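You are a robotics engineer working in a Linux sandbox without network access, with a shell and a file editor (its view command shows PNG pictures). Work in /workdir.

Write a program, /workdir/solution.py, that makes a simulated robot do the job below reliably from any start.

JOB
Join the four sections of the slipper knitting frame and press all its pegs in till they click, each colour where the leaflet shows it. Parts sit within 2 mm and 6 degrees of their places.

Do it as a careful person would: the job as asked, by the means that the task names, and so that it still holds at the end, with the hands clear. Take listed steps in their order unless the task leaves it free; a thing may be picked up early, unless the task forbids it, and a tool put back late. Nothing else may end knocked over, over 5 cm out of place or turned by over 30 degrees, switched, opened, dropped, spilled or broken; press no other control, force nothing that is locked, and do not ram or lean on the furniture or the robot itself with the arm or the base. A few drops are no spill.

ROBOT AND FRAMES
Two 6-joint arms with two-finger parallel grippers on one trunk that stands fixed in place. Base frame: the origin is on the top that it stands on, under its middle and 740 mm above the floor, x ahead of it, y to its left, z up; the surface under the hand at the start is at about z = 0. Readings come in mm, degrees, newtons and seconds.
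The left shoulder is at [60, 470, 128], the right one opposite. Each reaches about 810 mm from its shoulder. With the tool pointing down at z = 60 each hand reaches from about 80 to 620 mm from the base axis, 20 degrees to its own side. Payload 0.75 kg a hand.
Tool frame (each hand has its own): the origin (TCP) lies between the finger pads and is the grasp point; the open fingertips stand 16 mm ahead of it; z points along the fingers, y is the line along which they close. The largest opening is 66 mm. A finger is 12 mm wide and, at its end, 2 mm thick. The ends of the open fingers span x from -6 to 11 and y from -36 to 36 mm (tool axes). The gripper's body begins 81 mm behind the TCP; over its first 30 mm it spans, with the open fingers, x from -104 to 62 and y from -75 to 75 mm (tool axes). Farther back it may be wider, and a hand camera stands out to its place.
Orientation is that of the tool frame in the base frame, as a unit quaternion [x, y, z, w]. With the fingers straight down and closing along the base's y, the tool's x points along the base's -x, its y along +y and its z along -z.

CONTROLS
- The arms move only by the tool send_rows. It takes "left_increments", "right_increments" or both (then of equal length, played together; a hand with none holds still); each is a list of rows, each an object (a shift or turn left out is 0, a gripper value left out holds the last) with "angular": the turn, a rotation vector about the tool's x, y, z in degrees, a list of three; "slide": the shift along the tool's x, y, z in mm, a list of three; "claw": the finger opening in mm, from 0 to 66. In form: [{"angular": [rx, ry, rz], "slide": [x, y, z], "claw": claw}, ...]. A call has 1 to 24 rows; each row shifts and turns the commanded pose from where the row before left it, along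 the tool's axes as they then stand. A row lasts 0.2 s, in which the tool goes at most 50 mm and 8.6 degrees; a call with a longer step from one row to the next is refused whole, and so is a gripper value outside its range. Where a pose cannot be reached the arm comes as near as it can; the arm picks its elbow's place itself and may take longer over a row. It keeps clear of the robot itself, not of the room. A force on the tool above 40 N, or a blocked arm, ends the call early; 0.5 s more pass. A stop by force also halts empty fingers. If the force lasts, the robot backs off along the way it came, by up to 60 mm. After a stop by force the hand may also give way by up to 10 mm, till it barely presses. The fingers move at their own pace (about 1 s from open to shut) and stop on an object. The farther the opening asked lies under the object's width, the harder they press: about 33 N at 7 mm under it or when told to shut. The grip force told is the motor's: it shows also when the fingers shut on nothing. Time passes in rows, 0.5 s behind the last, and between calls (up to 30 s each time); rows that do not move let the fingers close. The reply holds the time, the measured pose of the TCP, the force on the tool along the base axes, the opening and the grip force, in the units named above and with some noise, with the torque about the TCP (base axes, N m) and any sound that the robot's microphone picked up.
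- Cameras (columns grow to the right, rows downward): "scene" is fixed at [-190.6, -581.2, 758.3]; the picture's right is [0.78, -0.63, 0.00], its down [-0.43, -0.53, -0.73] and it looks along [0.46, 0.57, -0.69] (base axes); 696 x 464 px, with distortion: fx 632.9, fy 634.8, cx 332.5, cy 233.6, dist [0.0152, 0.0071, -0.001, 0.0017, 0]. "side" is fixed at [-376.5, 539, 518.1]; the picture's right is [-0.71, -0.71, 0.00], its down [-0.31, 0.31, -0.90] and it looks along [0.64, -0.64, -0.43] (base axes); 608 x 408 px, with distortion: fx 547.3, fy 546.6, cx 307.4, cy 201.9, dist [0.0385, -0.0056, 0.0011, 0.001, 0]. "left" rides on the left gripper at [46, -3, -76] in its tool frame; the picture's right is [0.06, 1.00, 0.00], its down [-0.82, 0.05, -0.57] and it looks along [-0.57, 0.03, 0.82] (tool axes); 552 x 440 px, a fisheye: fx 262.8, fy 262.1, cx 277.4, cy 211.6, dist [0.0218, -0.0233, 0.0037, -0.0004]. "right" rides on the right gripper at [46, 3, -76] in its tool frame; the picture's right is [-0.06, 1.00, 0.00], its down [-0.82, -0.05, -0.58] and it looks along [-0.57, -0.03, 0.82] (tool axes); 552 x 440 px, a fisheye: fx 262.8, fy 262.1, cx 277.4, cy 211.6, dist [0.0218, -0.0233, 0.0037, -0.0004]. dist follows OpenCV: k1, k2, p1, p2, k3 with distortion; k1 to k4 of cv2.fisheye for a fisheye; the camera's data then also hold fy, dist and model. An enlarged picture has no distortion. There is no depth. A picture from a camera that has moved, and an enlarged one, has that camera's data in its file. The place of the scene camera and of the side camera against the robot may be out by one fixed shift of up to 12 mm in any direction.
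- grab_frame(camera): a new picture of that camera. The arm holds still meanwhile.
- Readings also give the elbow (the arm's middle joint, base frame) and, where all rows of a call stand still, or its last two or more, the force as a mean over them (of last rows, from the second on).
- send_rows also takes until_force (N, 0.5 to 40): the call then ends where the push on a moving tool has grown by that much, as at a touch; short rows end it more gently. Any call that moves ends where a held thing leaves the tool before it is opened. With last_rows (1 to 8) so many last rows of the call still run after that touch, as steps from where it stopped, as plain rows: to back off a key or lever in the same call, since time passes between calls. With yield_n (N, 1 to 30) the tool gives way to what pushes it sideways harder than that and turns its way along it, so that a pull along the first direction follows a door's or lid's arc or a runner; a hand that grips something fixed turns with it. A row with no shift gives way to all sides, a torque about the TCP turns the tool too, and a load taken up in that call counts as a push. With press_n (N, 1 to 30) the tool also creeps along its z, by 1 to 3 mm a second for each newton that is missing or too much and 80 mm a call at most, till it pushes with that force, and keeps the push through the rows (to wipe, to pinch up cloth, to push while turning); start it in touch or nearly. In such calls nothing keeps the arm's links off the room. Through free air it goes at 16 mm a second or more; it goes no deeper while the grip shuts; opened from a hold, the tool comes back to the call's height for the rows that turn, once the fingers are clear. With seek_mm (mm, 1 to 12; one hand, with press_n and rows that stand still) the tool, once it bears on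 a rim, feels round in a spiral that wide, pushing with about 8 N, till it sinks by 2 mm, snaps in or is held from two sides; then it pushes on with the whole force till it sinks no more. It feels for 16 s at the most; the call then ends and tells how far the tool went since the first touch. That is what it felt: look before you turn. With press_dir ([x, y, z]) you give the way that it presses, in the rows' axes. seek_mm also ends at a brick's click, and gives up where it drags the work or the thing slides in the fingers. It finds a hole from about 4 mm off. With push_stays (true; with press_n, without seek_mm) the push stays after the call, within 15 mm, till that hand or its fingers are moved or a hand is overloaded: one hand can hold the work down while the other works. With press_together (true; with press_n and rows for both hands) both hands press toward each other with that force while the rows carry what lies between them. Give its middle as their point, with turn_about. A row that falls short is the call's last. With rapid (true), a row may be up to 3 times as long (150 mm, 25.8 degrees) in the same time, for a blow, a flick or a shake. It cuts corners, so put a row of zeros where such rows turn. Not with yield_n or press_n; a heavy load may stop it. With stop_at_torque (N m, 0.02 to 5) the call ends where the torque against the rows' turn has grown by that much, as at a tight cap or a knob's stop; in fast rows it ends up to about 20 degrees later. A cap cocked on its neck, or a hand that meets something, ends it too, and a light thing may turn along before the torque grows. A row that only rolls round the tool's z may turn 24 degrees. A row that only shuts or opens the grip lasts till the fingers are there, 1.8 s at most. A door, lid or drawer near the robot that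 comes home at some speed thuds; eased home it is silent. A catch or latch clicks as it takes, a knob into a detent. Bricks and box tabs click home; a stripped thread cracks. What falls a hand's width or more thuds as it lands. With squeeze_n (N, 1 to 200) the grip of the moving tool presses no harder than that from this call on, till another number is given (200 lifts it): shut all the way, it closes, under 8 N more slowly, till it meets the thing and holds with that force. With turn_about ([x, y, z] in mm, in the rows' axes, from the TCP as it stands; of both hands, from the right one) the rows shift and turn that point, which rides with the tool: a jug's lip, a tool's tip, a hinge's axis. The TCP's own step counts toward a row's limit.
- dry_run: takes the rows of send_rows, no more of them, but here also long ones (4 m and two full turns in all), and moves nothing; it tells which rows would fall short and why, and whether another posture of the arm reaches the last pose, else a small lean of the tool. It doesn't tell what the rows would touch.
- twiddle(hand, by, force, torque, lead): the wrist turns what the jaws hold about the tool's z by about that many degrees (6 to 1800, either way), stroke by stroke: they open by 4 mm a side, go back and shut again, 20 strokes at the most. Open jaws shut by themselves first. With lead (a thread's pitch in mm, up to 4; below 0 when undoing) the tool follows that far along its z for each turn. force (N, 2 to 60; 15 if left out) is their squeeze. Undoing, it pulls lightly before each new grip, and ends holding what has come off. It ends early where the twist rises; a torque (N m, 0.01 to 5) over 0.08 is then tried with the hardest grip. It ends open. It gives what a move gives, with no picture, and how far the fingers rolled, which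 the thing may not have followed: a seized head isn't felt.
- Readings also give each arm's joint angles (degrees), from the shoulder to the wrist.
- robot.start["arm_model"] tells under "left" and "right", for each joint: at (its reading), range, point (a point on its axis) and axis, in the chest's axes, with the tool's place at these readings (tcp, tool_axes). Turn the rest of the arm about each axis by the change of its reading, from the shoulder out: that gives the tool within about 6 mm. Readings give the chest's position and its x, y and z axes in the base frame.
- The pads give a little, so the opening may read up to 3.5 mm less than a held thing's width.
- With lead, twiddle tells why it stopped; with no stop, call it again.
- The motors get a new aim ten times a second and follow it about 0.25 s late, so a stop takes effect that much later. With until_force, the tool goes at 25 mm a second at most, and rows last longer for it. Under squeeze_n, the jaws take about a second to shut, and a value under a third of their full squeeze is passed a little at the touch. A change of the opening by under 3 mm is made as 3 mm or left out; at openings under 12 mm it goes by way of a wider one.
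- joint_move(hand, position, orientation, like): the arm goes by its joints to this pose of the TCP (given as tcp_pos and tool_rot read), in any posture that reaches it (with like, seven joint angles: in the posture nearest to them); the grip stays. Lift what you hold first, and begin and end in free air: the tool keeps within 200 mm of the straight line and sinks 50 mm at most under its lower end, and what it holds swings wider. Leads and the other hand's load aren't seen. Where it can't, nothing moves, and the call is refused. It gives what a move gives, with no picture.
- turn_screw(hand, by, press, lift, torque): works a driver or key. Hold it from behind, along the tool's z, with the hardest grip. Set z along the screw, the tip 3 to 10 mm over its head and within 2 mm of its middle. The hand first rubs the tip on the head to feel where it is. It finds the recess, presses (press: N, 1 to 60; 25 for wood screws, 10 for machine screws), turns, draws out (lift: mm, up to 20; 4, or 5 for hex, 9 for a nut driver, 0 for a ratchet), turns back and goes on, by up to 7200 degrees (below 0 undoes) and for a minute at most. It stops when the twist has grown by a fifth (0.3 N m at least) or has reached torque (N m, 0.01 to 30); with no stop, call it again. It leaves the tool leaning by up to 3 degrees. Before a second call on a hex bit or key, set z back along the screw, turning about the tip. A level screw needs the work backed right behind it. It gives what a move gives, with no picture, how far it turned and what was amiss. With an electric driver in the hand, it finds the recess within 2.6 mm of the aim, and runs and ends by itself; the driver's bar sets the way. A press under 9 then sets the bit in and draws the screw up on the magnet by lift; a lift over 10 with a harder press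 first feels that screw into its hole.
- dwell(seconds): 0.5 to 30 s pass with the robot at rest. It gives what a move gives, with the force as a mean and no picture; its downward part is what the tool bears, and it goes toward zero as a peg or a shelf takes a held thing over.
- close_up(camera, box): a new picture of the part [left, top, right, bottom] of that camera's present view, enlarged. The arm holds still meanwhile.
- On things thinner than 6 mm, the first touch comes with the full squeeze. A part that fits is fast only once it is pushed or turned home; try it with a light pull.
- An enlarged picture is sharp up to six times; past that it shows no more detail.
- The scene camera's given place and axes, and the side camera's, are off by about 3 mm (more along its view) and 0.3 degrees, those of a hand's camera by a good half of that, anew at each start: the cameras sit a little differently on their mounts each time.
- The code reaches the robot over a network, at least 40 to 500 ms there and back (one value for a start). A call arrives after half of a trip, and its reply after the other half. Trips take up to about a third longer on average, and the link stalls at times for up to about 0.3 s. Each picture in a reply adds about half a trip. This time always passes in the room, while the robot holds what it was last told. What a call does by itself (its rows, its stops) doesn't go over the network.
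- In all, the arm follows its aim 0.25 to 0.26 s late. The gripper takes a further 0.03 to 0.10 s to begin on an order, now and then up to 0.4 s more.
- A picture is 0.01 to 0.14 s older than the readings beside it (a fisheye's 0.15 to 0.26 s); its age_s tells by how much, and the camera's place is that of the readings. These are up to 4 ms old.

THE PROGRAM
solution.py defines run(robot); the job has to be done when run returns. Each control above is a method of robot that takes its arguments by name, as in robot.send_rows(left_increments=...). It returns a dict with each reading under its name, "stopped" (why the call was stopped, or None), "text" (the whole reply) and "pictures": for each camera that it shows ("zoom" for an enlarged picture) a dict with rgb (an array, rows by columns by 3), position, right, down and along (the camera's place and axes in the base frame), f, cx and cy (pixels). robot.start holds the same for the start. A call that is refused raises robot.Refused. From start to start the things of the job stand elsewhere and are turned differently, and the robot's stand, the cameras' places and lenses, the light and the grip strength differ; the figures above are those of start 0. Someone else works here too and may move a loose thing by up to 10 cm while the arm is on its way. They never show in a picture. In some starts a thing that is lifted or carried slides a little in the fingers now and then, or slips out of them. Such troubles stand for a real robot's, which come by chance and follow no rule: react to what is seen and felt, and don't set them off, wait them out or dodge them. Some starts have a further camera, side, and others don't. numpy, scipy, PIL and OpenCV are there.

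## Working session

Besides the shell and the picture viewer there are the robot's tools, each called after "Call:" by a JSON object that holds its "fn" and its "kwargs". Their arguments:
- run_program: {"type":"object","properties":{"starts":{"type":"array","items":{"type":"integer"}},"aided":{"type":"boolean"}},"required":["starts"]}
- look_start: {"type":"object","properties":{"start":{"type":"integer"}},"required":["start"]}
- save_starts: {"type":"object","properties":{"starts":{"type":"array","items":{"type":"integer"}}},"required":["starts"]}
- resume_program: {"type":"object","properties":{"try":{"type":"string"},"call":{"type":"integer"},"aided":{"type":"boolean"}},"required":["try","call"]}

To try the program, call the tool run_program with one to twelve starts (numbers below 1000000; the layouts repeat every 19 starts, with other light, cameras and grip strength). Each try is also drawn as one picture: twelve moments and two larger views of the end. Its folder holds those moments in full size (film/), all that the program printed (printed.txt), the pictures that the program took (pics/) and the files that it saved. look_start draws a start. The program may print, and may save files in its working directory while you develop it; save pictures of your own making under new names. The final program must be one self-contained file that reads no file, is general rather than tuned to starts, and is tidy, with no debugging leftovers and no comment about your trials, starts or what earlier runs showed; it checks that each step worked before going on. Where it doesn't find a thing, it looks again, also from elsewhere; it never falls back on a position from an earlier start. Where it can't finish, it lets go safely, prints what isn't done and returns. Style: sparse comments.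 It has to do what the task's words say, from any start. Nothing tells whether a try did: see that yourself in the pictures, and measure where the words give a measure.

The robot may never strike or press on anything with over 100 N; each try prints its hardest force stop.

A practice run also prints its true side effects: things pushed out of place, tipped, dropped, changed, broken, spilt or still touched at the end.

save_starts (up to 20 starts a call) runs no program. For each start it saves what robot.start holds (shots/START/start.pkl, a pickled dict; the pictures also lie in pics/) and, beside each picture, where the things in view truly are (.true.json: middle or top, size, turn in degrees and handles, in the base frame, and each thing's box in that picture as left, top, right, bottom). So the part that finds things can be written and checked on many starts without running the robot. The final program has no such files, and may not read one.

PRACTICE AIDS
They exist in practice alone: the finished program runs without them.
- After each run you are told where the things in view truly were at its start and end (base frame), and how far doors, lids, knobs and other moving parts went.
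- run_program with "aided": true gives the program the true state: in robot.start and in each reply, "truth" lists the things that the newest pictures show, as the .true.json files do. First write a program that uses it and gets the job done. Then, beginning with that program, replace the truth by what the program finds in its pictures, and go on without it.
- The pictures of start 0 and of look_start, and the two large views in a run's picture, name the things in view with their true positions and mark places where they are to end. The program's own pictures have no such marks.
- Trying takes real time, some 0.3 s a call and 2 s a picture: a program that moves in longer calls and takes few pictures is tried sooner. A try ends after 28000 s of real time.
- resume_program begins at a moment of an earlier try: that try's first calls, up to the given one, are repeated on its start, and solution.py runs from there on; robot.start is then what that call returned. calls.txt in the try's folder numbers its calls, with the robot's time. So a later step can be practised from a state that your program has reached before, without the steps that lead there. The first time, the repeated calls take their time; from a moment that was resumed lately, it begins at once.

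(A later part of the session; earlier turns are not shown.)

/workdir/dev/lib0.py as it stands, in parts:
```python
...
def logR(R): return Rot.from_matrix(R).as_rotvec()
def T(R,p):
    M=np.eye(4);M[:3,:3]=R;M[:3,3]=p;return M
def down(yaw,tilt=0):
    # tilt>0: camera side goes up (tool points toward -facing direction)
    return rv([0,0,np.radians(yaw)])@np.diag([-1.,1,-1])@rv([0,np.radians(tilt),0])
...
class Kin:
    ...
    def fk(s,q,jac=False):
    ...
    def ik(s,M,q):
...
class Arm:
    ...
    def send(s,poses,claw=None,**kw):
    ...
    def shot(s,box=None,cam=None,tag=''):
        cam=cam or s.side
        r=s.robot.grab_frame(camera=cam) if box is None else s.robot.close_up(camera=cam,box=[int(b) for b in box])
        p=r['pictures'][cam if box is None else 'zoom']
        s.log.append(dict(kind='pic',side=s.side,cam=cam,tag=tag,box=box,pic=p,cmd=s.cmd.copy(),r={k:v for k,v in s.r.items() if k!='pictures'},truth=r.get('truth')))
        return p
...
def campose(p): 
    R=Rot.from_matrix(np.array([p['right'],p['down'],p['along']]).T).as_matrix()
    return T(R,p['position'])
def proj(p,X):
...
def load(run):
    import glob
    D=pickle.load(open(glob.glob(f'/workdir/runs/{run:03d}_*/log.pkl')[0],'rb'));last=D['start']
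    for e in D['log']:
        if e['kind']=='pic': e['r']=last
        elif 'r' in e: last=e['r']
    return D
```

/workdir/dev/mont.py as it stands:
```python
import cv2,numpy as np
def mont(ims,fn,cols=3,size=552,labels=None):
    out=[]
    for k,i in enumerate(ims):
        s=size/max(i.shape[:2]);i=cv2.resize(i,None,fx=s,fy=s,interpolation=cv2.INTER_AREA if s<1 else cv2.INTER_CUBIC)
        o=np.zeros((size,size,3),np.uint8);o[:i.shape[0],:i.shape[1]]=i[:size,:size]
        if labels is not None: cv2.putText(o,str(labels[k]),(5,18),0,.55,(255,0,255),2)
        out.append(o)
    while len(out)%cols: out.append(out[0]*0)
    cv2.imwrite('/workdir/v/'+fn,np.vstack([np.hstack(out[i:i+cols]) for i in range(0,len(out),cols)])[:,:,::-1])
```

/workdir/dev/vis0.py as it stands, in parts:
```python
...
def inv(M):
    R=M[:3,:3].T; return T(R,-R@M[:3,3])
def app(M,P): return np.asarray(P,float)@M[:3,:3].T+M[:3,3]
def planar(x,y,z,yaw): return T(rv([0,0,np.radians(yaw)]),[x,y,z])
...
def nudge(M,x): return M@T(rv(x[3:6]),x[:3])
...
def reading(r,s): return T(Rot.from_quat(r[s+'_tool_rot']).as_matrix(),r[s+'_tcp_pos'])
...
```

View /workdir/v/a.png

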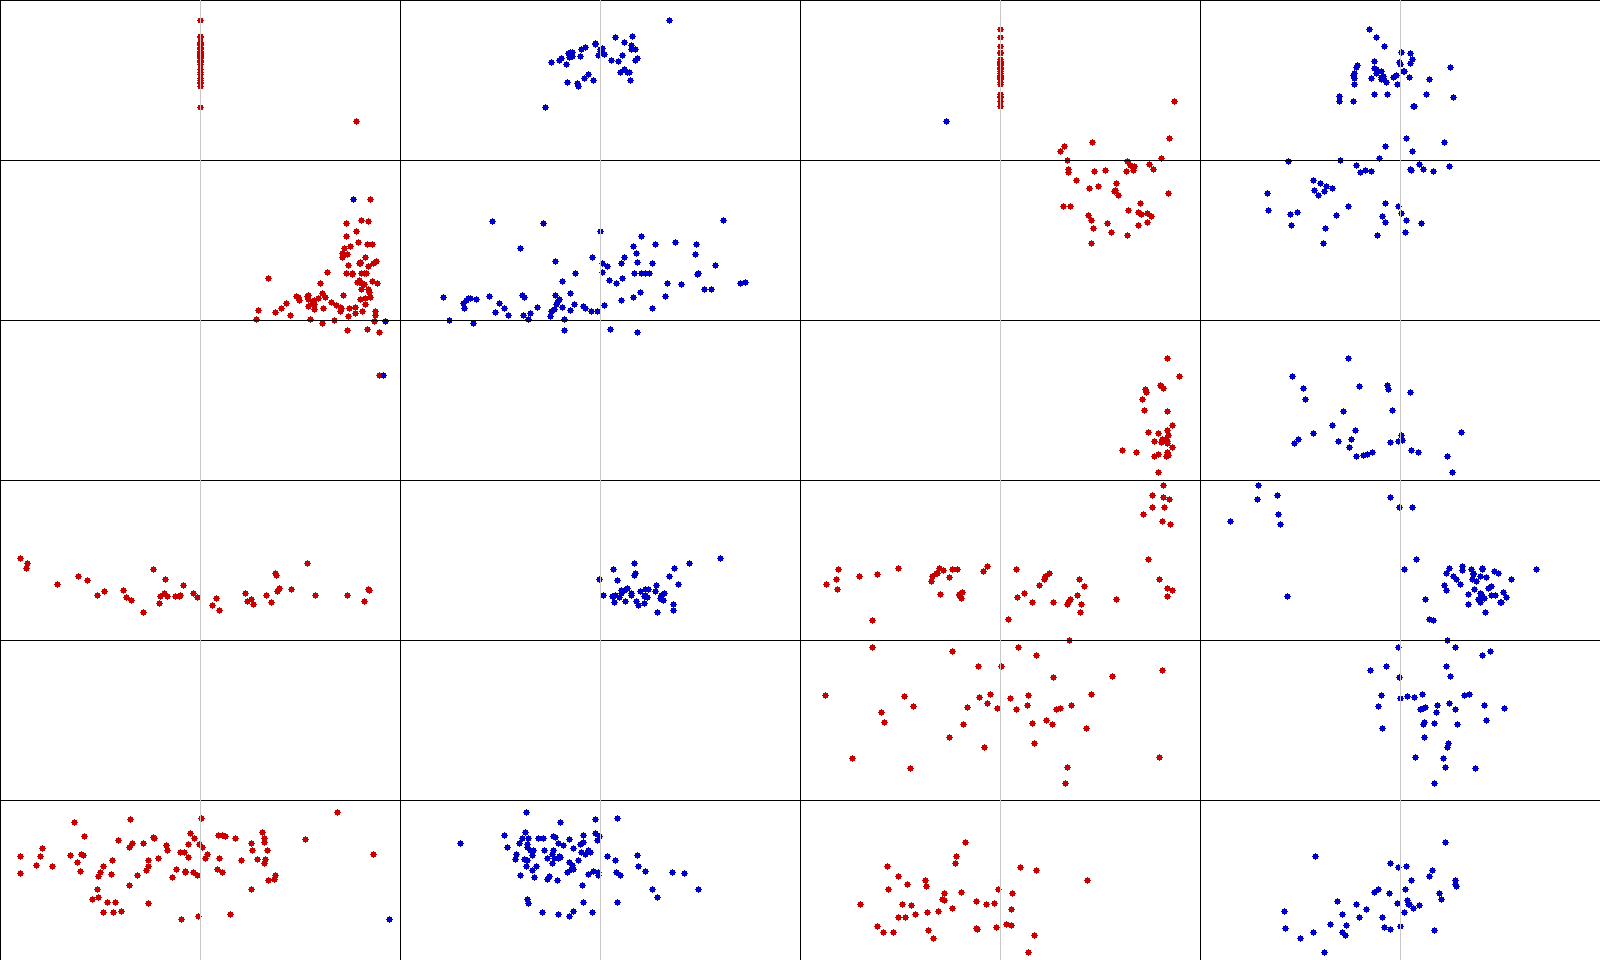

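```bash
cd /workdir; cat > dev/k2.py <<'EOF'
import sys; sys.path.insert(0,'/workdir/dev')
from vis0 import *
from scipy.optimize import least_squares
np.set_printoptions(precision=2,suppress=True,linewidth=200)
K=pickle.load(open('dev/k1.pkl','rb'));data=[d for d in K['data'] if d['ok']];X=K['X'];D=load(4)
kin={s:Kin(D['start']['arm_model'][s]) for s in ('left','right')}
def model(y,d,use):
    y=y*use;dq=np.radians(y[:6]+y[6:12]*(d['tau']-[0,5,3,0,0,0])+y[12:18]*np.tanh(d['tau']/.05)+y[30:36]*np.tanh(np.degrees(d['qc']-d['q'])*3)+y[36:42]*(d['q']-kin[d['s']].q0)+y[42:48]*np.sin(d['q'])+y[48:54]*np.cos(d['q']))
    b=kin[d['s']].pt[0];Bm=T(np.eye(3),b)@nudge(np.eye(4),np.r_[y[24:27],np.radians(y[27:30])])@T(np.eye(3),-b)
    return nudge(Bm@kin[d['s']].fk(d['q']+dq)@X[d['s']],np.r_[y[18:21],np.radians(y[21:24])])
for d in data: d['L']=np.linalg.inv(np.linalg.cholesky(d['cov']*.5+np.diag([.2**2]*3+[.0005**2]*3)))
def go(name,groups):
    use=np.zeros(54)
    for g in groups: use[6*g:6*g+6]=1
    idx=np.where(np.r_[1,1,1,1,use,use])[0]
    def res(z,raw=False):
        x=np.zeros(112);x[idx]=z;W=planar(x[0]+289,x[1]-11,8,x[2]);o=[]
        for d in data:
            M=d['M'].copy();M[:3,3]*=1+x[3]/1000;C=model(x[4+54*(d['s']=='left'):][:54],d,use)
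            E=inv(C)@W@inv(M) if raw else inv(M)@inv(C)@W;e=np.r_[E[:3,3],logR(E[:3,:3])]
            o.append(e*[1,1,1,57.3,57.3,57.3] if raw else d['L']@e)
        if raw: return np.array(o),x
        return np.r_[np.concatenate(o),x[4:]/np.tile(np.r_[[3]*6,[1]*6,[.5]*6,2,2,2,.3,.3,.3,5,5,5,1,1,1,[.5]*6,[1]*18],2)]
    z=np.zeros(len(idx));w=1
    for it in range(4):
        r=res(z);w=1 if it==0 else 1/np.sqrt(1+(r/3)**2)
        if it<2: Jm=np.array([(res(z+np.eye(len(z))[k]*1e-3)-r)/1e-3 for k in range(len(z))]).T
        z=z-np.linalg.lstsq(Jm*np.c_[w*np.ones(len(r))],r*w,rcond=None)[0]
    r,x=res(z,True);print(name,'cost',np.sum(np.log1p(res(z)**2)).round(),'mad',np.median(abs(r),0)*1.48,x[:4]);print(np.hstack([x[4:58].reshape(-1,6)[groups],x[58:].reshape(-1,6)[groups]]))
go('off+cam',[0,3]);go('off+flex+cam',[0,1,3]);go('off+flex+lash+cam',[0,1,2,3]);go('+base',[0,1,2,3,4]);go('+dir',[0,1,2,3,4,5]);go('+gain',[0,1,2,3,4,6,7,8])
EOF
time python3 dev/k2.py
```

```text
off+cam cost 415.0 mad [0.85 0.91 0.44 0.18 0.16 0.11] [-4.4   7.23  0.38  2.12]
[[ 0.68  0.4   0.04 -0.95 -2.58 -0.13  0.11  0.14 -0.28 -1.45 -0.37 -0.3 ]
 [ 0.98  0.96  0.78 -0.11  0.   -0.02  0.96  0.61 -0.37 -0.1   0.02 -0.  ]]
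off+flex+cam cost 342.0 mad [0.81 0.77 0.38 0.16 0.16 0.09] [-3.86  6.69  0.35  2.7 ]
[[ 0.61  0.46  0.14 -0.98 -2.66 -0.15  0.09  0.4  -0.49 -1.46 -0.34 -0.35]
 [-0.    0.01 -0.11 -0.43 -0.22 -0.44 -0.   -0.04 -0.07 -0.24 -0.09  0.08]
 [ 0.92  1.2  -0.21 -0.12  0.01 -0.02  1.01  0.67 -1.03 -0.12  0.03  0.  ]]
off+flex+lash+cam cost 339.0 mad [0.83 0.73 0.37 0.17 0.16 0.09] [-3.84  6.71  0.35  2.7 ]
[[ 0.61  0.47  0.12 -0.98 -2.66 -0.16  0.08  0.39 -0.47 -1.46 -0.34 -0.35]
 [-0.    0.   -0.11 -0.42 -0.34 -0.08 -0.   -0.04 -0.07 -0.23 -0.09  0.02]
 [ 0.    0.01  0.   -0.    0.02 -0.44 -0.    0.01 -0.01 -0.    0.    0.09]
 [ 0.9   1.17 -0.23 -0.13  0.01 -0.02  1.01  0.67 -1.01 -0.12  0.03  0.  ]]
+base cost 210.0 mad [0.44 0.49 0.28 0.11 0.1  0.07] [-4.43  7.17  0.33  0.17]
[[ 0.55  0.38  0.29 -0.83 -2.67 -0.18  0.06 -0.02 -0.18 -1.48 -0.32 -0.37]
 [-0.    0.   -0.05 -0.29 -0.21 -0.1   0.   -0.   -0.05 -0.25 -0.2   0.  ]
 [ 0.    0.01  0.01  0.01  0.01 -0.56 -0.   -0.   -0.01 -0.01  0.    0.01]
 [ 0.75  1.03  0.48 -0.14  0.02 -0.01  1.18  1.12 -1.62 -0.12  0.01 -0.01]
 [-0.08  1.33 -0.75 -0.05 -0.39  0.06  0.08 -1.33 -1.97  0.05  0.05 -0.01]]
+dir cost 207.0 mad [0.42 0.49 0.28 0.1  0.1  0.06] [-4.47  7.17  0.33  0.22]
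[[ 0.55  0.39  0.3  -0.85 -2.68 -0.18  0.07 -0.03 -0.18 -1.53 -0.31 -0.37]
 [-0.    0.   -0.05 -0.24 -0.21 -0.11 -0.   -0.   -0.05 -0.25 -0.2  -0.  ]
 [ 0.    0.01  0.01  0.01  0.01 -0.65  0.   -0.   -0.   -0.    0.   -0.  ]
 [ 0.76  1.02  0.5  -0.14  0.02 -0.01  1.19  1.11 -1.6  -0.12  0.01 -0.01]
 [-0.08  1.35 -0.75 -0.03 -0.4   0.06  0.08 -1.35 -2.01  0.05  0.05 -0.01]
 [ 0.   -0.   -0.    0.04 -0.01 -0.01  0.01  0.01 -0.    0.05  0.    0.01]]
+gain cost 185.0 mad [0.41 0.48 0.27 0.11 0.08 0.05] [-4.6   7.26  0.34 -0.4 ]
[[ 0.41  0.13  0.23 -0.75 -2.5  -0.17  0.19  0.08 -0.22 -1.65 -0.26 -0.39]
 [-0.    0.03 -0.08 -0.24 -0.04 -0.02  0.   -0.06 -0.08 -0.38 -0.2   0.02]
 [-0.    0.    0.01  0.    0.01 -0.11  0.    0.   -0.01 -0.01  0.    0.09]
 [ 0.71  0.98  0.52 -0.16  0.02 -0.    1.21  1.1  -1.71 -0.11  0.01 -0.02]
 [-0.04  1.7  -1.06 -0.01 -0.41  0.05  0.04 -1.7  -2.22 -0.    0.03 -0.02]
 [-0.06  0.64  0.12  0.16  0.15  0.01 -0.21 -0.15 -0.14  0.26  0.08  0.05]
 [ 0.23 -0.7   0.1  -0.2  -0.1   0.02  0.17  0.37  0.14 -0.37 -0.07 -0.06]
 [ 0.07  0.11  0.08 -0.08  0.04  0.02 -0.16 -0.1  -0.04  0.16  0.12  0.03]]
real	0m12.081s
user	0m13.524s
sys	0m0.091s
```

```bash
cd /workdir; cat > solution.py <<'EOF'
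import sys; sys.path.insert(0,'/workdir/dev')
from vis0 import *
def run(robot):
    log=[]
    R=Arm(robot,'right',log);k=R.kin
    R.go(T(down(20),[260,-100,90]));R.send([R.cmd]*2)
    q0,_=k.ik(R.cmd,R.q())
    def to(dq,tag):
        R.send([k.fk(q0+np.radians(np.ones(6)*d)) for d in dq]);log[-1]['tag']=tag;log[-1]['dq']=dq[-1]
    for d in list(np.arange(0,2.01,.25))+list(np.arange(2,-2.01,-.25))+list(np.arange(-2,0.01,.25)): to([d],'ramp')
    for d in (2,0,-2,0):
        to([d],'step')
        for _ in range(5): to([d],'wait')
        R.r=robot.dwell(seconds=10);to([d],'long')
    for start in (2,-2):
        for name,seq in (('d1',[-1.5,1.3,-1.1,.9,-.7,.5,-.3,.15,0]),('d2',[-1,-1,.85,.85,-.7,-.7,.55,.55,-.4,-.4,.25,.25,-.1,0]),('d3',[-.8]*3+[.6]*3+[-.45]*3+[.3]*3+[-.15]*3+[0])):
            to([start]*4,'pre');to([np.sign(start)*s for s in seq],name);to([0],'wait');to([0]*8,'wait')
    pickle.dump(dict(log=log,start=robot.start),open('log.pkl','wb'))
EOF
cat > dev/s1.py <<'EOF'
import sys; sys.path.insert(0,'/workdir/dev')
from vis0 import *
np.set_printoptions(precision=2,suppress=True,linewidth=200)
D=load(int(sys.argv[1]));k=Kin(D['start']['arm_model']['right']);E=[e for e in D['log'] if 'tag' in e]
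def qf(r,s='right'):
    q=np.radians(np.array(r[s+'_joint angles'])[J]);A,Jm=k.fk(q,True);M=reading(r,s)
    e=np.r_[M[:3,3]-A[:3,3],logR(M[:3,:3]@A[:3,:3].T)];W=np.r_[[1/.12]*3,[1/.0007]*3]
    return q+np.linalg.lstsq(np.vstack([Jm*W[:,None],np.eye(6)/.0005]),np.r_[e*W,np.zeros(6)],rcond=None)[0],Jm
q0,_=k.ik(E[0]['cmd'],qf(E[0]['r'])[0]);print(np.degrees(q0))
A=[];B=[]
for e in E:
    r=e['r'];q,Jm=qf(r);F=np.array(r.get('right_mean force',r['right_contact_force']));tau=Jm[:3].T@F/1000+Jm[3:].T@r['right_wrist_torque']
    print('%-5s %5.1f %5.2f'%(e['tag'],r['t'],e['dq']),np.degrees(q-q0),tau)
    A.append(np.radians(e['dq'])+q0-q);B.append(tau)
A=np.array(A);B=np.array(B)
for j in range(6): print(j,np.polyfit(A[:,j],B[:,j],1))
EOF
```

```text
(no output)
```

Call:
{"fn": "run_program", "kwargs": {"starts": [16]}}

```text
start 16: the program crashed; ended at 99 s after 71 calls; force stops 0; side effects: none; picture: runs/006_start16/film.png
truly, at the start (base frame, mm): lugged frame end middle [148.0, -267.0, 15.0], turned 138.0 degrees; plain frame end middle [184.0, 221.0, 17.0], turned -125.0 degrees; straight frame section middle [186.0, 55.0, 17.0], turned 18.0 degrees; straight frame section middle [258.0, -318.0, 17.0], turned 93.0 degrees; orange frame peg middle [295.0, 233.0, 14.0], turned -164.0 degrees; white frame peg middle [390.0, -33.0, 14.0], turned 111.0 degrees; white frame peg middle [380.0, -123.0, 14.0], turned 95.0 degrees; orange frame peg middle [293.0, -173.0, 14.0], turned 109.0 degrees; white frame peg middle [344.0, 343.0, 6.0], turned -71.0 degrees; white frame peg middle [335.0, -31.0, 14.0], turned 149.0 degrees; orange frame peg middle [389.0, 110.0, 14.0], turned -99.0 degrees; white frame peg middle [167.0, 115.0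, 13.0], turned 79.0 degrees; white frame peg middle [302.0, 158.0, 14.0], turned -130.0 degrees; orange frame peg middle [391.0, -397.0, 6.0], turned 174.0 degrees; white frame peg middle [243.0, -233.0, 14.0], turned 164.0 degrees; white frame peg middle [435.0, -193.0, 6.0], turned -66.0 degrees
truly, at the end (base frame, mm): lugged frame end middle [148.0, -267.0, 15.0], turned 138.0 degrees; plain frame end middle [184.0, 221.0, 17.0], turned -125.0 degrees; straight frame section middle [186.0, 55.0, 17.0], turned 18.0 degrees; straight frame section middle [258.0, -318.0, 17.0], turned 93.0 degrees; orange frame peg middle [295.0, 233.0, 14.0], turned -164.0 degrees; white frame peg middle [390.0, -33.0, 14.0], turned 111.0 degrees; white frame peg middle [380.0, -123.0, 14.0], turned 95.0 degrees; orange frame peg middle [293.0, -173.0, 14.0], turned 109.0 degrees; white frame peg middle [344.0, 343.0, 6.0], turned -71.0 degrees; white frame peg middle [335.0, -31.0, 14.0], turned 149.0 degrees; orange frame peg middle [389.0, 110.0, 14.0], turned -99.0 degrees; white frame peg middle [167.0, 115.0, 13.0], turned 79.0 degrees; white frame peg middle [302.0, 158.0, 14.0], turned -130.0 degrees; orange frame peg middle [391.0, -397.0, 6.0], turned 174.0 degrees; white frame peg middle [243.0, -233.0, 14.0], turned 164.0 degrees; white frame peg middle [435.0, -193.0, 6.0], turned -66.0 degrees
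Traceback (most recent call last):
  File "solution.py", line 17, in run
    to([start]*4,'pre');to([np.sign(start)*s for s in seq],name);to([0],'wait');to([0]*8,'wait')
                        ~~^^^^^^^^^^^^^^^^^^^^^^^^^^^^^^^^^^^^^^
  File "solution.py", line 9, in to
    R.send([k.fk(q0+np.radians(np.ones(6)*d)) for d in dq]);log[-1]['tag']=tag;log[-1]['dq']=dq[-1]
    ~~~~~~^^^^^^^^^^^^^^^^^^^^^^^^^^^^^^^^^^^^^^^^^^^^^^^^^
  File "/workdir/dev/lib0.py", line 50, in send
    s.r=s.robot.send_rows(**{s.side+'_increments':rows[i:i+24]},**kw)
        ~~~~~~~~~~~~~~~~~^^^^^^^^^^^^^^^^^^^^^^^^^^^^^^^^^^^^^^^^^^^^
Refused: row 1 steps farther than a row can; nothing moved
```

```bash
cd /workdir; python3 dev/s1.py 6
```

```text
Traceback (most recent call last):
  File "/workdir/dev/s1.py", line 4, in <module>
    D=load(int(sys.argv[1]));k=Kin(D['start']['arm_model']['right']);E=[e for e in D['log'] if 'tag' in e]
  File "/workdir/dev/lib0.py", line 99, in load
    D=pickle.load(open(glob.glob(f'/workdir/runs/{run:03d}_*/log.pkl')[0],'rb'));last=D['start']
                       ~~~~~~~~~~~~~~~~~~~~~~~~~~~~~~~~~~~~~~~~~~~~~~~^^^
IndexError: list index out of range
```

```bash
cd /workdir; sed -i 's/for start in (2,-2):/for start in (1.1,-1.1):/; s/\[-1.5,1.3,-1.1,.9,-.7,.5,-.3,.15,0\]/[-1.1,1.0,-.85,.7,-.55,.4,-.25,.1,0]/; s/for d in (2,0,-2,0)/for d in (1.2,0,-1.2,0)/; s/list(np.arange(0,2.01,.25))+list(np.arange(2,-2.01,-.25))+list(np.arange(-2,0.01,.25))/list(np.arange(0,1.3,.2))+list(np.arange(1,-1.3,-.2))+list(np.arange(-1,0.01,.2))/; s/range(5): to/range(2): to/' solution.py
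```

```text
(no output)
```

Call:
{"fn": "run_program", "kwargs": {"starts": [16]}}

```text
start 16: the program ran to its end; ended at 126 s after 71 calls; force stops 0; side effects: none; picture: runs/007_start16/film.png
truly, at the start (base frame, mm): lugged frame end middle [148.0, -267.0, 15.0], turned 138.0 degrees; plain frame end middle [184.0, 221.0, 17.0], turned -125.0 degrees; straight frame section middle [186.0, 55.0, 17.0], turned 18.0 degrees; straight frame section middle [258.0, -318.0, 17.0], turned 93.0 degrees; orange frame peg middle [295.0, 233.0, 14.0], turned -164.0 degrees; white frame peg middle [390.0, -33.0, 14.0], turned 111.0 degrees; white frame peg middle [380.0, -123.0, 14.0], turned 95.0 degrees; orange frame peg middle [293.0, -173.0, 14.0], turned 109.0 degrees; white frame peg middle [344.0, 343.0, 6.0], turned -71.0 degrees; white frame peg middle [335.0, -31.0, 14.0], turned 149.0 degrees; orange frame peg middle [389.0, 110.0, 14.0], turned -99.0 degrees; white frame peg middle [167.0, 115.0, 13.0], turned 79.0 degrees; white frame peg middle [302.0, 158.0, 14.0], turned -130.0 degrees; orange frame peg middle [391.0, -397.0, 6.0], turned 174.0 degrees; white frame peg middle [243.0, -233.0, 14.0], turned 164.0 degrees; white frame peg middle [435.0, -193.0, 6.0], turned -66.0 degrees
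truly, at the end (base frame, mm): lugged frame end middle [148.0, -267.0, 15.0], turned 138.0 degrees; plain frame end middle [184.0, 221.0, 17.0], turned -125.0 degrees; straight frame section middle [186.0, 55.0, 17.0], turned 18.0 degrees; straight frame section middle [258.0, -318.0, 17.0], turned 93.0 degrees; orange frame peg middle [295.0, 233.0, 14.0], turned -164.0 degrees; white frame peg middle [390.0, -33.0, 14.0], turned 111.0 degrees; white frame peg middle [380.0, -123.0, 14.0], turned 95.0 degrees; orange frame peg middle [293.0, -173.0, 14.0], turned 109.0 degrees; white frame peg middle [344.0, 343.0, 6.0], turned -71.0 degrees; white frame peg middle [335.0, -31.0, 14.0], turned 149.0 degrees; orange frame peg middle [389.0, 110.0, 14.0], turned -99.0 degrees; white frame peg middle [167.0, 115.0, 13.0], turned 79.0 degrees; white frame peg middle [302.0, 158.0, 14.0], turned -130.0 degrees; orange frame peg middle [391.0, -397.0, 6.0], turned 174.0 degrees; white frame peg middle [243.0, -233.0, 14.0], turned 164.0 degrees; white frame peg middle [435.0, -193.0, 6.0], turned -66.0 degrees
```

```bash
cd /workdir; python3 dev/s1.py 7
```

```text
[61.6  16.31 95.09  0.03 68.63 41.54]
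ramp    4.6  0.00 [-0.09  0.48  0.09 -0.75  0.28  0.16] [-0.11  0.18  1.04 -0.05  0.66 -0.03]
ramp    5.4  0.20 [-0.07  0.49  0.13 -0.66 -0.01  0.15] [-0.03 -0.5  -0.72 -0.1  -0.22 -0.06]
ramp    6.2  0.40 [ 0.28  0.52  0.15 -0.73  0.5   0.48] [-0.46 -0.27 -0.18 -0.27 -0.04 -0.03]
ramp    7.0  0.60 [ 0.33  0.58  0.58 -0.27  0.45  0.48] [-0.42 -0.49 -0.68 -0.26 -0.26 -0.01]
ramp    7.8  0.80 [ 0.61  0.61  0.72 -0.23  0.78  0.76] [-0.11 -0.94 -0.91 -0.11 -0.14 -0.06]
ramp    8.6  1.00 [0.86 0.98 0.9  0.08 1.18 1.19] [-0.13 -0.8  -0.6  -0.12 -0.07 -0.05]
ramp    9.6  1.20 [0.91 1.11 1.   0.54 1.37 1.15] [-0.27 -1.   -0.59 -0.16  0.08 -0.04]
ramp   10.4  1.00 [0.91 1.17 1.02 0.27 1.48 1.35] [-0.18  0.32  1.1  -0.09  0.58 -0.04]
ramp   11.2  0.80 [0.91 1.18 0.99 0.27 1.47 1.36] [0.19 0.37 1.28 0.14 0.7  0.05]
ramp   12.0  0.60 [ 0.92  1.19  0.88 -0.21  1.15  0.96] [-0.03 -0.04  0.45  0.01  0.37 -0.04]
ramp   12.8  0.40 [ 0.92  1.18  0.79 -0.64  0.65  0.93] [0.14 0.59 0.39 0.1  0.04 0.01]
ramp   13.6  0.20 [ 0.61  1.18  0.57 -0.55  0.44  0.55] [ 0.21  0.62  0.    0.07 -0.27  0.01]
ramp   14.5  0.00 [ 0.47  1.21  0.31 -0.74  0.45  0.46] [-0.06  1.18  1.12  0.    0.19  0.04]
ramp   15.3 -0.20 [ 0.39  1.16 -0.   -1.15  0.25  0.45] [ 0.09  0.61  0.15  0.11 -0.13  0.07]
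ramp   16.1 -0.40 [-0.11  0.98 -0.12 -1.14 -0.06 -0.05] [0.32 0.75 0.57 0.18 0.07 0.05]
ramp   16.9 -0.60 [-0.12  0.8  -0.43 -1.43  0.07 -0.13] [0.24 0.86 0.55 0.18 0.   0.06]
ramp   17.7 -0.80 [-0.53  0.61 -0.8  -1.41  0.06 -0.53] [0.2  1.32 1.09 0.1  0.1  0.03]
ramp   18.5 -1.00 [-0.56  0.32 -0.85 -1.84 -0.23 -0.57] [0.28 0.78 0.54 0.2  0.06 0.06]
ramp   19.3 -1.20 [-1.08  0.07 -0.93 -1.76 -0.54 -1.05] [ 0.23  1.09  0.53  0.13 -0.09  0.06]
ramp   20.1 -1.00 [-1.08  0.04 -0.95 -1.76 -0.52 -1.05] [ 0.07  0.69  0.54  0.03 -0.01 -0.02]
ramp   20.9 -0.80 [-0.98  0.02 -0.97 -1.81 -0.43 -0.52] [ 0.11  0.49 -0.06  0.01 -0.29 -0.07]
ramp   21.7 -0.60 [-0.77 -0.01 -0.92 -1.65 -0.36 -0.34] [-0.06 -0.42 -0.93 -0.11 -0.43 -0.05]
ramp   22.5 -0.40 [-0.72 -0.01 -0.9  -1.33 -0.06 -0.32] [-0.22 -0.45 -0.79 -0.17 -0.35 -0.04]
ramp   23.3 -0.20 [-0.52  0.01 -0.68 -0.87  0.24 -0.28] [-0.01 -0.45 -0.37 -0.03 -0.1  -0.04]
ramp   24.1 -0.00 [-0.19  0.01 -0.27 -0.91  0.18  0.08] [-0.18 -0.69 -0.75 -0.08 -0.19 -0.01]
step   24.9  1.20 [1.01 1.09 0.77 0.09 1.35 1.37] [-0.3  -0.59 -0.55 -0.17 -0.13 -0.05]
wait   25.7  1.20 [1.   1.18 0.82 0.45 1.37 1.32] [-0.   -0.61 -0.46 -0.02 -0.07  0.02]
wait   26.5  1.20 [1.01 1.2  0.83 0.43 1.39 1.33] [ 0.03 -0.58 -0.32 -0.01  0.01 -0.03]
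long   37.9  1.20 [1.01 1.3  1.01 0.45 1.46 1.33] [ 0.07 -0.25 -0.04  0.    0.06 -0.03]
step   38.7  0.00 [ 0.1   1.1   0.77 -0.53  0.23  0.37] [0.16 1.31 1.15 0.19 0.23 0.09]
wait   39.5  0.00 [ 0.1   1.06  0.48 -0.79  0.35  0.32] [ 0.13  0.9   0.6   0.14 -0.03  0.03]
wait   40.3  0.00 [ 0.09  1.04  0.43 -0.79  0.37  0.31] [0.21 1.03 0.9  0.15 0.09 0.02]
long   51.8  0.00 [ 0.02  0.9   0.12 -0.84  0.37  0.27] [ 0.21  0.44  0.29  0.12 -0.    0.01]
step   52.6 -1.20 [-0.91  0.12 -0.87 -1.85 -0.53 -0.64] [-0.43  0.93  0.76 -0.12  0.13  0.07]
wait   53.4 -1.20 [-0.92  0.09 -0.91 -1.9  -0.55 -0.63] [0.01 0.93 0.67 0.12 0.07 0.09]
wait   54.2 -1.20 [-0.92  0.1  -0.98 -1.9  -0.52 -0.63] [0.08 1.11 0.86 0.15 0.12 0.05]
long   65.5 -1.20 [-1.   -0.11 -1.19 -1.91 -0.61 -0.73] [ 0.08  0.52 -0.03  0.11 -0.25  0.06]
step   66.3  0.00 [-0.31  0.02 -0.68 -1.05  0.38  0.05] [-0.24 -0.83 -0.73 -0.22 -0.16 -0.11]
wait   67.2  0.00 [-0.29  0.01 -0.59 -1.05  0.36  0.06] [ 0.01 -0.77 -0.8  -0.11 -0.22 -0.1 ]
wait   68.0  0.00 [-0.29  0.02 -0.57 -1.04  0.36  0.06] [ 0.04 -0.8  -0.7  -0.1  -0.15 -0.07]
long   79.5  0.00 [-0.21  0.16 -0.39 -1.05  0.37  0.15] [-0.15 -0.38 -0.24 -0.17 -0.02 -0.08]
pre    80.9  1.10 [0.95 1.07 0.5  0.09 1.55 1.35] [-0.08 -0.54 -0.65 -0.12 -0.19 -0.07]
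d1     83.3  0.00 [-0.08  0.61  0.02 -0.93  0.46  0.15] [-0.11  0.32  0.52 -0.1   0.17 -0.02]
wait   84.0  0.00 [-0.07  0.61  0.02 -0.93  0.46  0.15] [-0.14  0.32  0.56 -0.12  0.21 -0.03]
wait   86.2  0.00 [-0.06  0.6  -0.   -0.92  0.46  0.15] [-0.15  0.16  0.35 -0.1   0.11  0.01]
pre    87.7  1.10 [ 0.92  1.17  0.9  -0.02  1.67  1.25] [-0.27 -0.25  0.23 -0.2   0.27 -0.07]
d2     91.1  0.00 [-0.14  0.3   0.43 -0.75  0.1   0.18] [ 0.23 -0.05  0.34  0.07  0.21 -0.03]
wait   91.9  0.00 [-0.14  0.3   0.4  -0.75  0.17  0.18] [ 0.06  0.46  0.95  0.    0.43 -0.05]
wait   94.1  0.00 [-0.13  0.29  0.37 -0.77  0.15  0.19] [ 0.03  0.39  0.87 -0.03  0.41 -0.01]
pre    95.5  1.10 [0.91 1.09 0.68 0.06 1.36 1.17] [-0.09 -0.55 -0.5  -0.07 -0.09 -0.02]
d3     99.4  0.00 [ 0.11  0.78 -0.   -0.65  0.17  0.35] [ 0.12  0.4   0.16  0.03 -0.11  0.  ]
wait  100.3  0.00 [ 0.11  0.77 -0.02 -0.62  0.26  0.34] [ 0.14  0.36  0.28  0.07 -0.01  0.  ]
wait  102.5  0.00 [ 0.11  0.78 -0.08 -0.65  0.27  0.35] [ 0.13  0.34  0.24  0.06 -0.03 -0.01]
pre   103.9 -1.10 [-0.8  -0.03 -0.8  -1.96 -0.34 -0.66] [ 0.18  0.96  0.51  0.08 -0.06  0.01]
d1    106.2 -0.00 [ 0.35  0.35 -0.1  -0.74  0.03  0.64] [ 0.41 -0.8  -1.25  0.25 -0.46  0.04]
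wait  107.1  0.00 [ 0.34  0.36 -0.09 -0.75  0.03  0.64] [ 0.19 -0.28 -0.74  0.11 -0.35  0.05]
wait  109.3  0.00 [ 0.32  0.33 -0.01 -0.76  0.05  0.56] [ 0.04 -0.32 -0.79  0.06 -0.35  0.04]
pre   110.8 -1.10 [-0.69  0.22 -0.68 -2.13 -0.62 -0.43] [ 0.16  0.76  0.45  0.16 -0.01  0.05]
d2    114.2 -0.00 [ 0.02  0.49  0.3  -0.9   0.24  0.06] [-0.04  0.12  0.38 -0.04  0.24 -0.05]
wait  115.0  0.00 [ 0.02  0.49  0.29 -0.9   0.24  0.06] [-0.02  0.17 -0.01 -0.05 -0.06 -0.04]
wait  117.2  0.00 [ 0.02  0.5   0.24 -0.9   0.27  0.07] [-0.06  0.24  0.05 -0.01 -0.06 -0.03]
pre   118.6 -1.10 [-0.72  0.02 -0.98 -1.73 -0.03 -0.35] [ 0.06  0.83  0.47  0.12 -0.05  0.04]
d3    122.5 -0.00 [ 0.23  0.68  0.1  -0.6   0.26  0.27] [0.03 0.49 0.84 0.01 0.32 0.02]
wait  123.3  0.00 [ 0.22  0.7   0.05 -0.61  0.29  0.27] [-0.08  0.22  0.52  0.03  0.22  0.05]
wait  125.5  0.00 [ 0.22  0.69  0.02 -0.61  0.29  0.27] [-0.01  0.18  0.43  0.03  0.18  0.02]
0 [-21.99  -0.01]
1 [-68.53  -0.55]
2 [-85.73   0.11]
3 [-24.19   0.35]
4 [-15.67  -0.08]
5 [-9.24 -0.05]
```

```bash
cd /workdir; cat > solution.py <<'EOF'
import sys; sys.path.insert(0,'/workdir/dev')
from vis0 import *
def run(robot):
    log=[]
    R=Arm(robot,'right',log);k=R.kin;sc=robot.start['pictures']['scene'];C=campose(sc)
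    P=np.array([270,-60,130.]);v=P-C[:3,3];v/=np.linalg.norm(v);h=np.cross(v,[0,0,1]);h/=np.linalg.norm(h);z=np.cross(v,h);z*=-np.sign(z[2])
    R.go(T(down(0),[280,-150,170]))
    for tag,Rt in (('y',np.c_[np.cross(v,z),v,z]),('x',np.c_[-v,np.cross(z,-v),z])):
        R.go(T(Rt,P),claw=40);R.send([R.cmd]*2)
        for back,hw in ((30,48),(110,90)):
            u=proj(sc,app(inv(C),P-back*z));R.shot([u[0]-hw*1.5,u[1]-hw,u[0]+hw*1.5,u[1]+hw],cam='scene',tag=tag)
    R.go(T(down(0),[270,-60,130]),claw=0)
    for Rt,p in ((down(0),[250,-60,30]),(down(-20,40),[250,-60,30])):
        R.go(T(Rt,np.array(p)+[0,0,30]));R.go(T(Rt,p),step=10);R.send([R.cmd]*2)
        for dz in list(range(5,70,8))+list(range(53,0,-12)):
            R.go(T(Rt,np.array(p)-[0,0,dz]),step=5);R.send([R.cmd]*2);log[-1]['tag']='press';log[-1]['dq']=dz
            print(dz,R.r['right_tcp_pos'],R.r['right_mean force'],R.r['right_wrist_torque'])
            if R.r['right_mean force'][2]>28: break
        R.go(T(Rt,np.array(p)+[0,0,30]))
    pickle.dump(dict(log=log,start=robot.start),open('log.pkl','wb'))
EOF
cat > dev/s2.py <<'EOF'
import sys; sys.path.insert(0,'/workdir/dev')
from vis0 import *
from mont import mont
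np.set_printoptions(precision=2,suppress=True,linewidth=200)
D=load(8);k=Kin(D['start']['arm_model']['right']);E=[e for e in D['log'] if e.get('tag')=='press']
A=[];B=[]
for e in E:
    r=e['r'];q,_=k.ik(reading(r,'right'),np.radians(np.array(r['right_joint angles'])[J]));qc,_=k.ik(e['cmd'],q);Jm=k.fk(q,True)[1]
    F=np.array(r['right_mean force']);tau=Jm[:3].T@F/1000+Jm[3:].T@r['right_wrist_torque'];print(e['dq'],np.array(r['right_tcp_pos']),F,np.degrees(qc-q),tau);A.append(qc-q);B.append(tau)
A=np.array(A);B=np.array(B);print([np.polyfit(A[:,j],B[:,j],1)[0].round(1) for j in range(6)])
ims=[]
for e in [e for e in D['log'] if e['kind']=='pic']:
    p=e['pic'];M=inv(campose(p))@reading(e['r'],'right');im=(255*(p['rgb']/255.)**.45).astype(np.uint8);im=cv2.resize(im,None,fx=1.2,fy=1.2)
    ax=0 if e['tag']=='y' else 1
    for a in range(-120,121,20):
        for b in range(-240,21,20):
            X=np.zeros(3);X[ax]=a;X[2]=b;u=proj(p,app(M,X))*1.2;cv2.circle(im,(int(u[0]),int(u[1])),4 if a==0 and b==0 else 2,(255,0,0) if a>0 else (0,255,0) if a==0 else (0,120,255),-1)
    ims.append(im)
cv2.imwrite('v/a.png',np.vstack([np.hstack(ims[:2]),np.hstack(ims[2:])])[:,:,::-1])
EOF
```

```text
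(no output)
```

Call:
{"fn": "run_program", "kwargs": {"starts": [16]}}

```text
start 16: the program ran to its end; ended at 39 s after 36 calls; force stops 0; side effects: none; picture: runs/008_start16/film.png
truly, at the start (base frame, mm): lugged frame end middle [148.0, -267.0, 15.0], turned 138.0 degrees; plain frame end middle [184.0, 221.0, 17.0], turned -125.0 degrees; straight frame section middle [186.0, 55.0, 17.0], turned 18.0 degrees; straight frame section middle [258.0, -318.0, 17.0], turned 93.0 degrees; orange frame peg middle [295.0, 233.0, 14.0], turned -164.0 degrees; white frame peg middle [390.0, -33.0, 14.0], turned 111.0 degrees; white frame peg middle [380.0, -123.0, 14.0], turned 95.0 degrees; orange frame peg middle [293.0, -173.0, 14.0], turned 109.0 degrees; white frame peg middle [344.0, 343.0, 6.0], turned -71.0 degrees; white frame peg middle [335.0, -31.0, 14.0], turned 149.0 degrees; orange frame peg middle [389.0, 110.0, 14.0], turned -99.0 degrees; white frame peg middle [167.0, 115.0, 13.0], turned 79.0 degrees; white frame peg middle [302.0, 158.0, 14.0], turned -130.0 degrees; orange frame peg middle [391.0, -397.0, 6.0], turned 174.0 degrees; white frame peg middle [243.0, -233.0, 14.0], turned 164.0 degrees; white frame peg middle [435.0, -193.0, 6.0], turned -66.0 degrees
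truly, at the end (base frame, mm): lugged frame end middle [148.0, -267.0, 15.0], turned 138.0 degrees; plain frame end middle [184.0, 221.0, 17.0], turned -125.0 degrees; straight frame section middle [186.0, 55.0, 17.0], turned 18.0 degrees; straight frame section middle [258.0, -318.0, 17.0], turned 93.0 degrees; orange frame peg middle [295.0, 233.0, 14.0], turned -164.0 degrees; white frame peg middle [390.0, -33.0, 14.0], turned 110.0 degrees; white frame peg middle [380.0, -123.0, 14.0], turned 95.0 degrees; orange frame peg middle [293.0, -173.0, 14.0], turned 109.0 degrees; white frame peg middle [344.0, 343.0, 6.0], turned -71.0 degrees; white frame peg middle [335.0, -31.0, 14.0], turned 149.0 degrees; orange frame peg middle [389.0, 110.0, 14.0], turned -97.0 degrees; white frame peg middle [167.0, 115.0, 13.0], turned 79.0 degrees; white frame peg middle [302.0, 158.0, 14.0], turned -130.0 degrees; orange frame peg middle [391.0, -397.0, 6.0], turned 174.0 degrees; white frame peg middle [243.0, -233.0, 14.0], turned 164.0 degrees; white frame peg middle [435.0, -193.0, 6.0], turned -66.0 degrees
5 [260.0, -67.9, 32.0] [0.04, -0.32, 1.2] [-0.03, 0.05, 0.0]
13 [260.7, -66.1, 26.6] [-0.05, -0.92, 8.16] [-0.08, 0.13, 0.03]
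21 [261.4, -64.8, 26.5] [-2.79, -7.21, 16.03] [-0.15, 0.21, 0.07]
29 [262.4, -62.2, 26.2] [-4.54, -11.05, 24.1] [-0.21, 0.23, 0.09]
37 [263.6, -59.4, 26.1] [-7.36, -16.48, 32.07] [-0.29, 0.38, 0.05]
5 [257.8, -70.0, 29.7] [-2.64, -3.8, 2.15] [-0.05, 0.01, -0.01]
13 [258.4, -69.0, 29.6] [-4.08, -8.57, 12.37] [-0.04, 0.06, 0.01]
21 [258.7, -67.7, 29.7] [-5.45, -12.55, 21.53] [-0.13, 0.04, 0.0]
29 [259.3, -65.2, 29.7] [-6.92, -16.38, 28.25] [-0.21, 0.2, 0.07]
```

```bash
cd /workdir; python3 dev/s2.py
```

```text
5 [260.  -67.9  32. ] [ 0.04 -0.32  1.2 ] [ 1.64  5.49 -8.12 -0.18 10.68 10.37] [-0.08 -0.46 -0.2  -0.    0.07  0.  ]
13 [260.7 -66.1  26.6] [-0.05 -0.92  8.16] [ 1.68  5.5  -7.67 -0.35 10.42 10.63] [-0.13 -3.46 -1.88  0.    0.06 -0.02]
21 [261.4 -64.8  26.5] [-2.79 -7.21 16.03] [ 1.63  6.26 -7.3  -0.19  9.77 10.49] [-0.25 -6.24 -1.58 -0.04  1.26 -0.05]
29 [262.4 -62.2  26.2] [ -4.54 -11.05  24.1 ] [ 1.61  6.96 -6.92 -0.25  9.46 10.4 ] [-0.3  -9.47 -2.36 -0.07  1.85 -0.07]
37 [263.6 -59.4  26.1] [ -7.36 -16.48  32.07] [ 1.62  7.66 -6.51 -0.34  9.11 10.47] [ -0.28 -12.43  -2.41   0.05   2.84  -0.01]
5 [257.8 -70.   29.7] [-2.64 -3.8   2.15] [ 1.23  1.39 -1.04  1.2  -0.15 11.81] [ 0.29 -0.43  1.02 -0.17  1.01  0.04]
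13 [258.4 -69.   29.6] [-4.08 -8.57 12.37] [ 1.41  2.01 -0.7   0.77 -1.01 11.82] [-0.05 -4.37  0.29  0.29  2.59  0.03]
21 [258.7 -67.7  29.7] [ -5.45 -12.55  21.53] [ 1.5   2.69 -0.37  0.43 -1.83 11.56] [-0.3  -7.91 -0.4   0.68  3.95  0.09]
29 [259.3 -65.2  29.7] [ -6.92 -16.38  28.25] [ 1.46  3.24  0.27  0.24 -2.67 11.31] [ -0.39 -10.33  -0.52   0.95   5.29   0.12]
[np.float64(-50.3), np.float64(-46.2), np.float64(12.9), np.float64(7.0), np.float64(-11.7), np.float64(4.0)]
```

View /workdir/v/a.png

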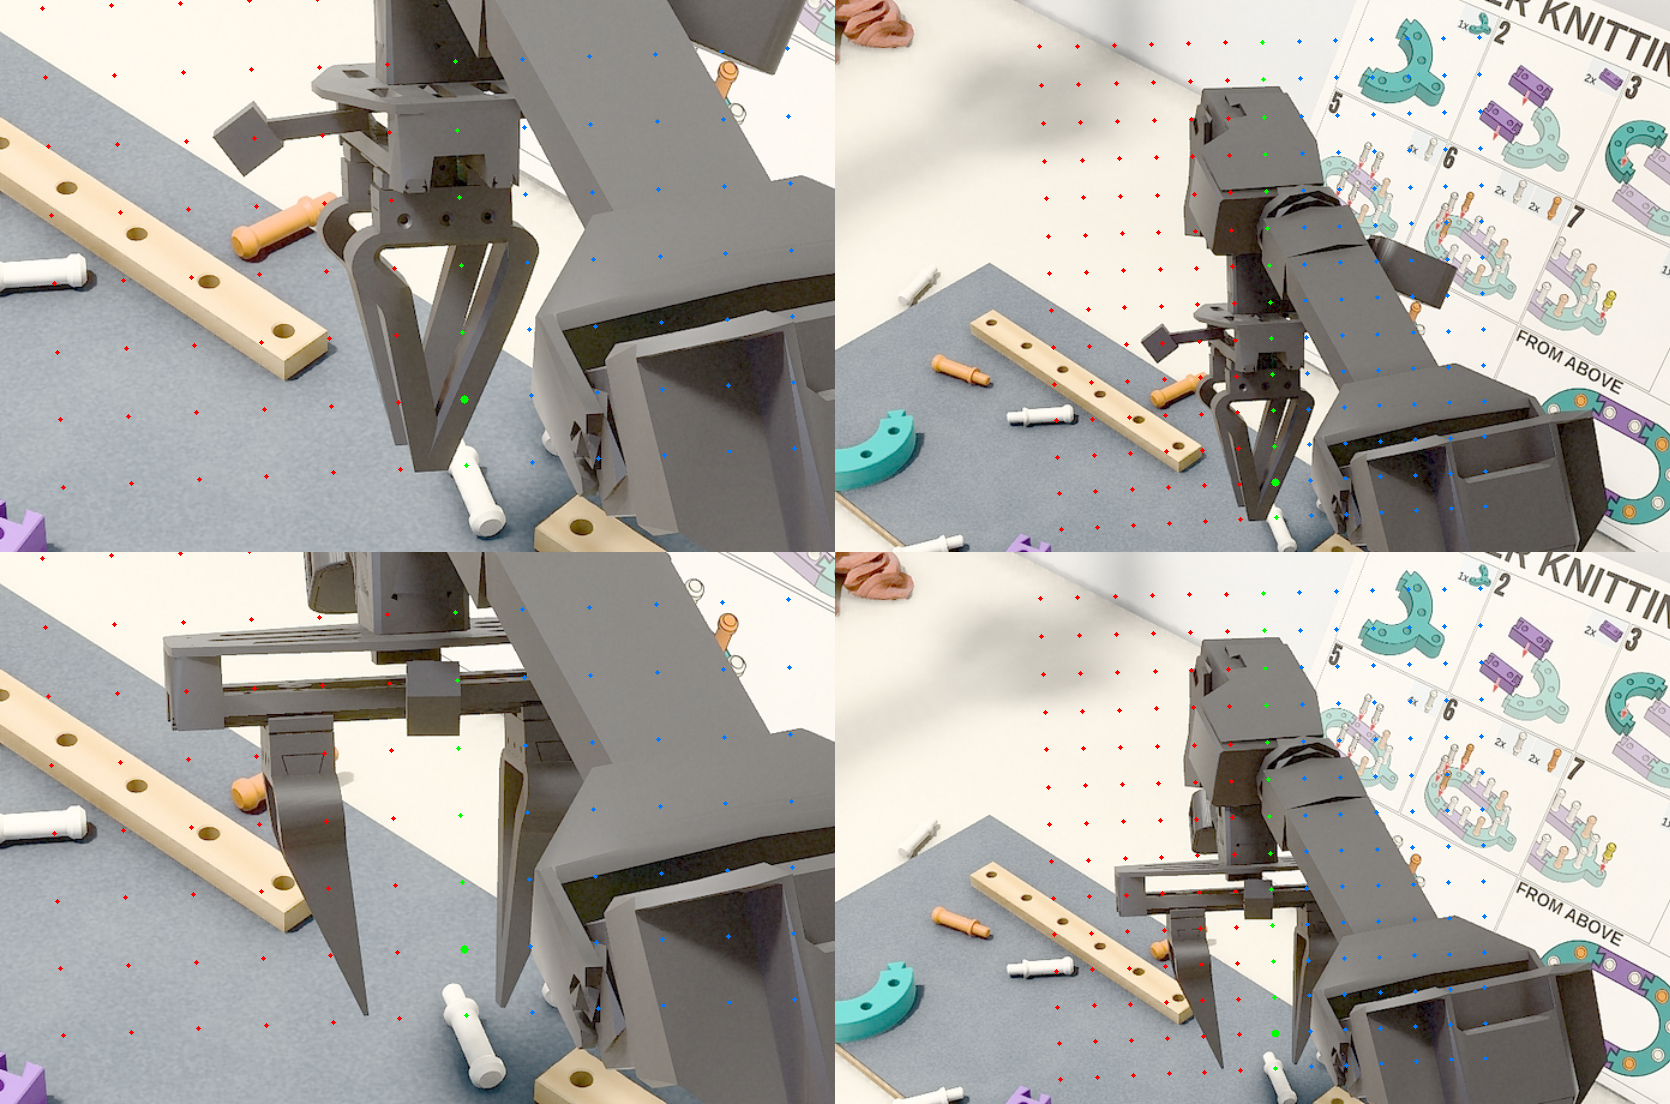

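Call:
{"fn": "save_starts", "kwargs": {"starts": [19,20,21,22,23,35]}}

```text
shots/19: start.pkl, pics/000_scene.true.json, pics/000_right.true.json, pics/000_left.true.json, pics/000_side.true.json
shots/20: start.pkl, pics/000_scene.true.json, pics/000_right.true.json, pics/000_left.true.json, pics/000_side.true.json
shots/21: start.pkl, pics/000_scene.true.json, pics/000_right.true.json, pics/000_left.true.json, pics/000_side.true.json
shots/22: start.pkl, pics/000_scene.true.json, pics/000_right.true.json, pics/000_left.true.json, pics/000_side.true.json
shots/23: start.pkl, pics/000_scene.true.json, pics/000_right.true.json, pics/000_left.true.json, pics/000_side.true.json
shots/35: start.pkl, pics/000_scene.true.json, pics/000_right.true.json, pics/000_left.true.json, pics/000_side.true.json
```

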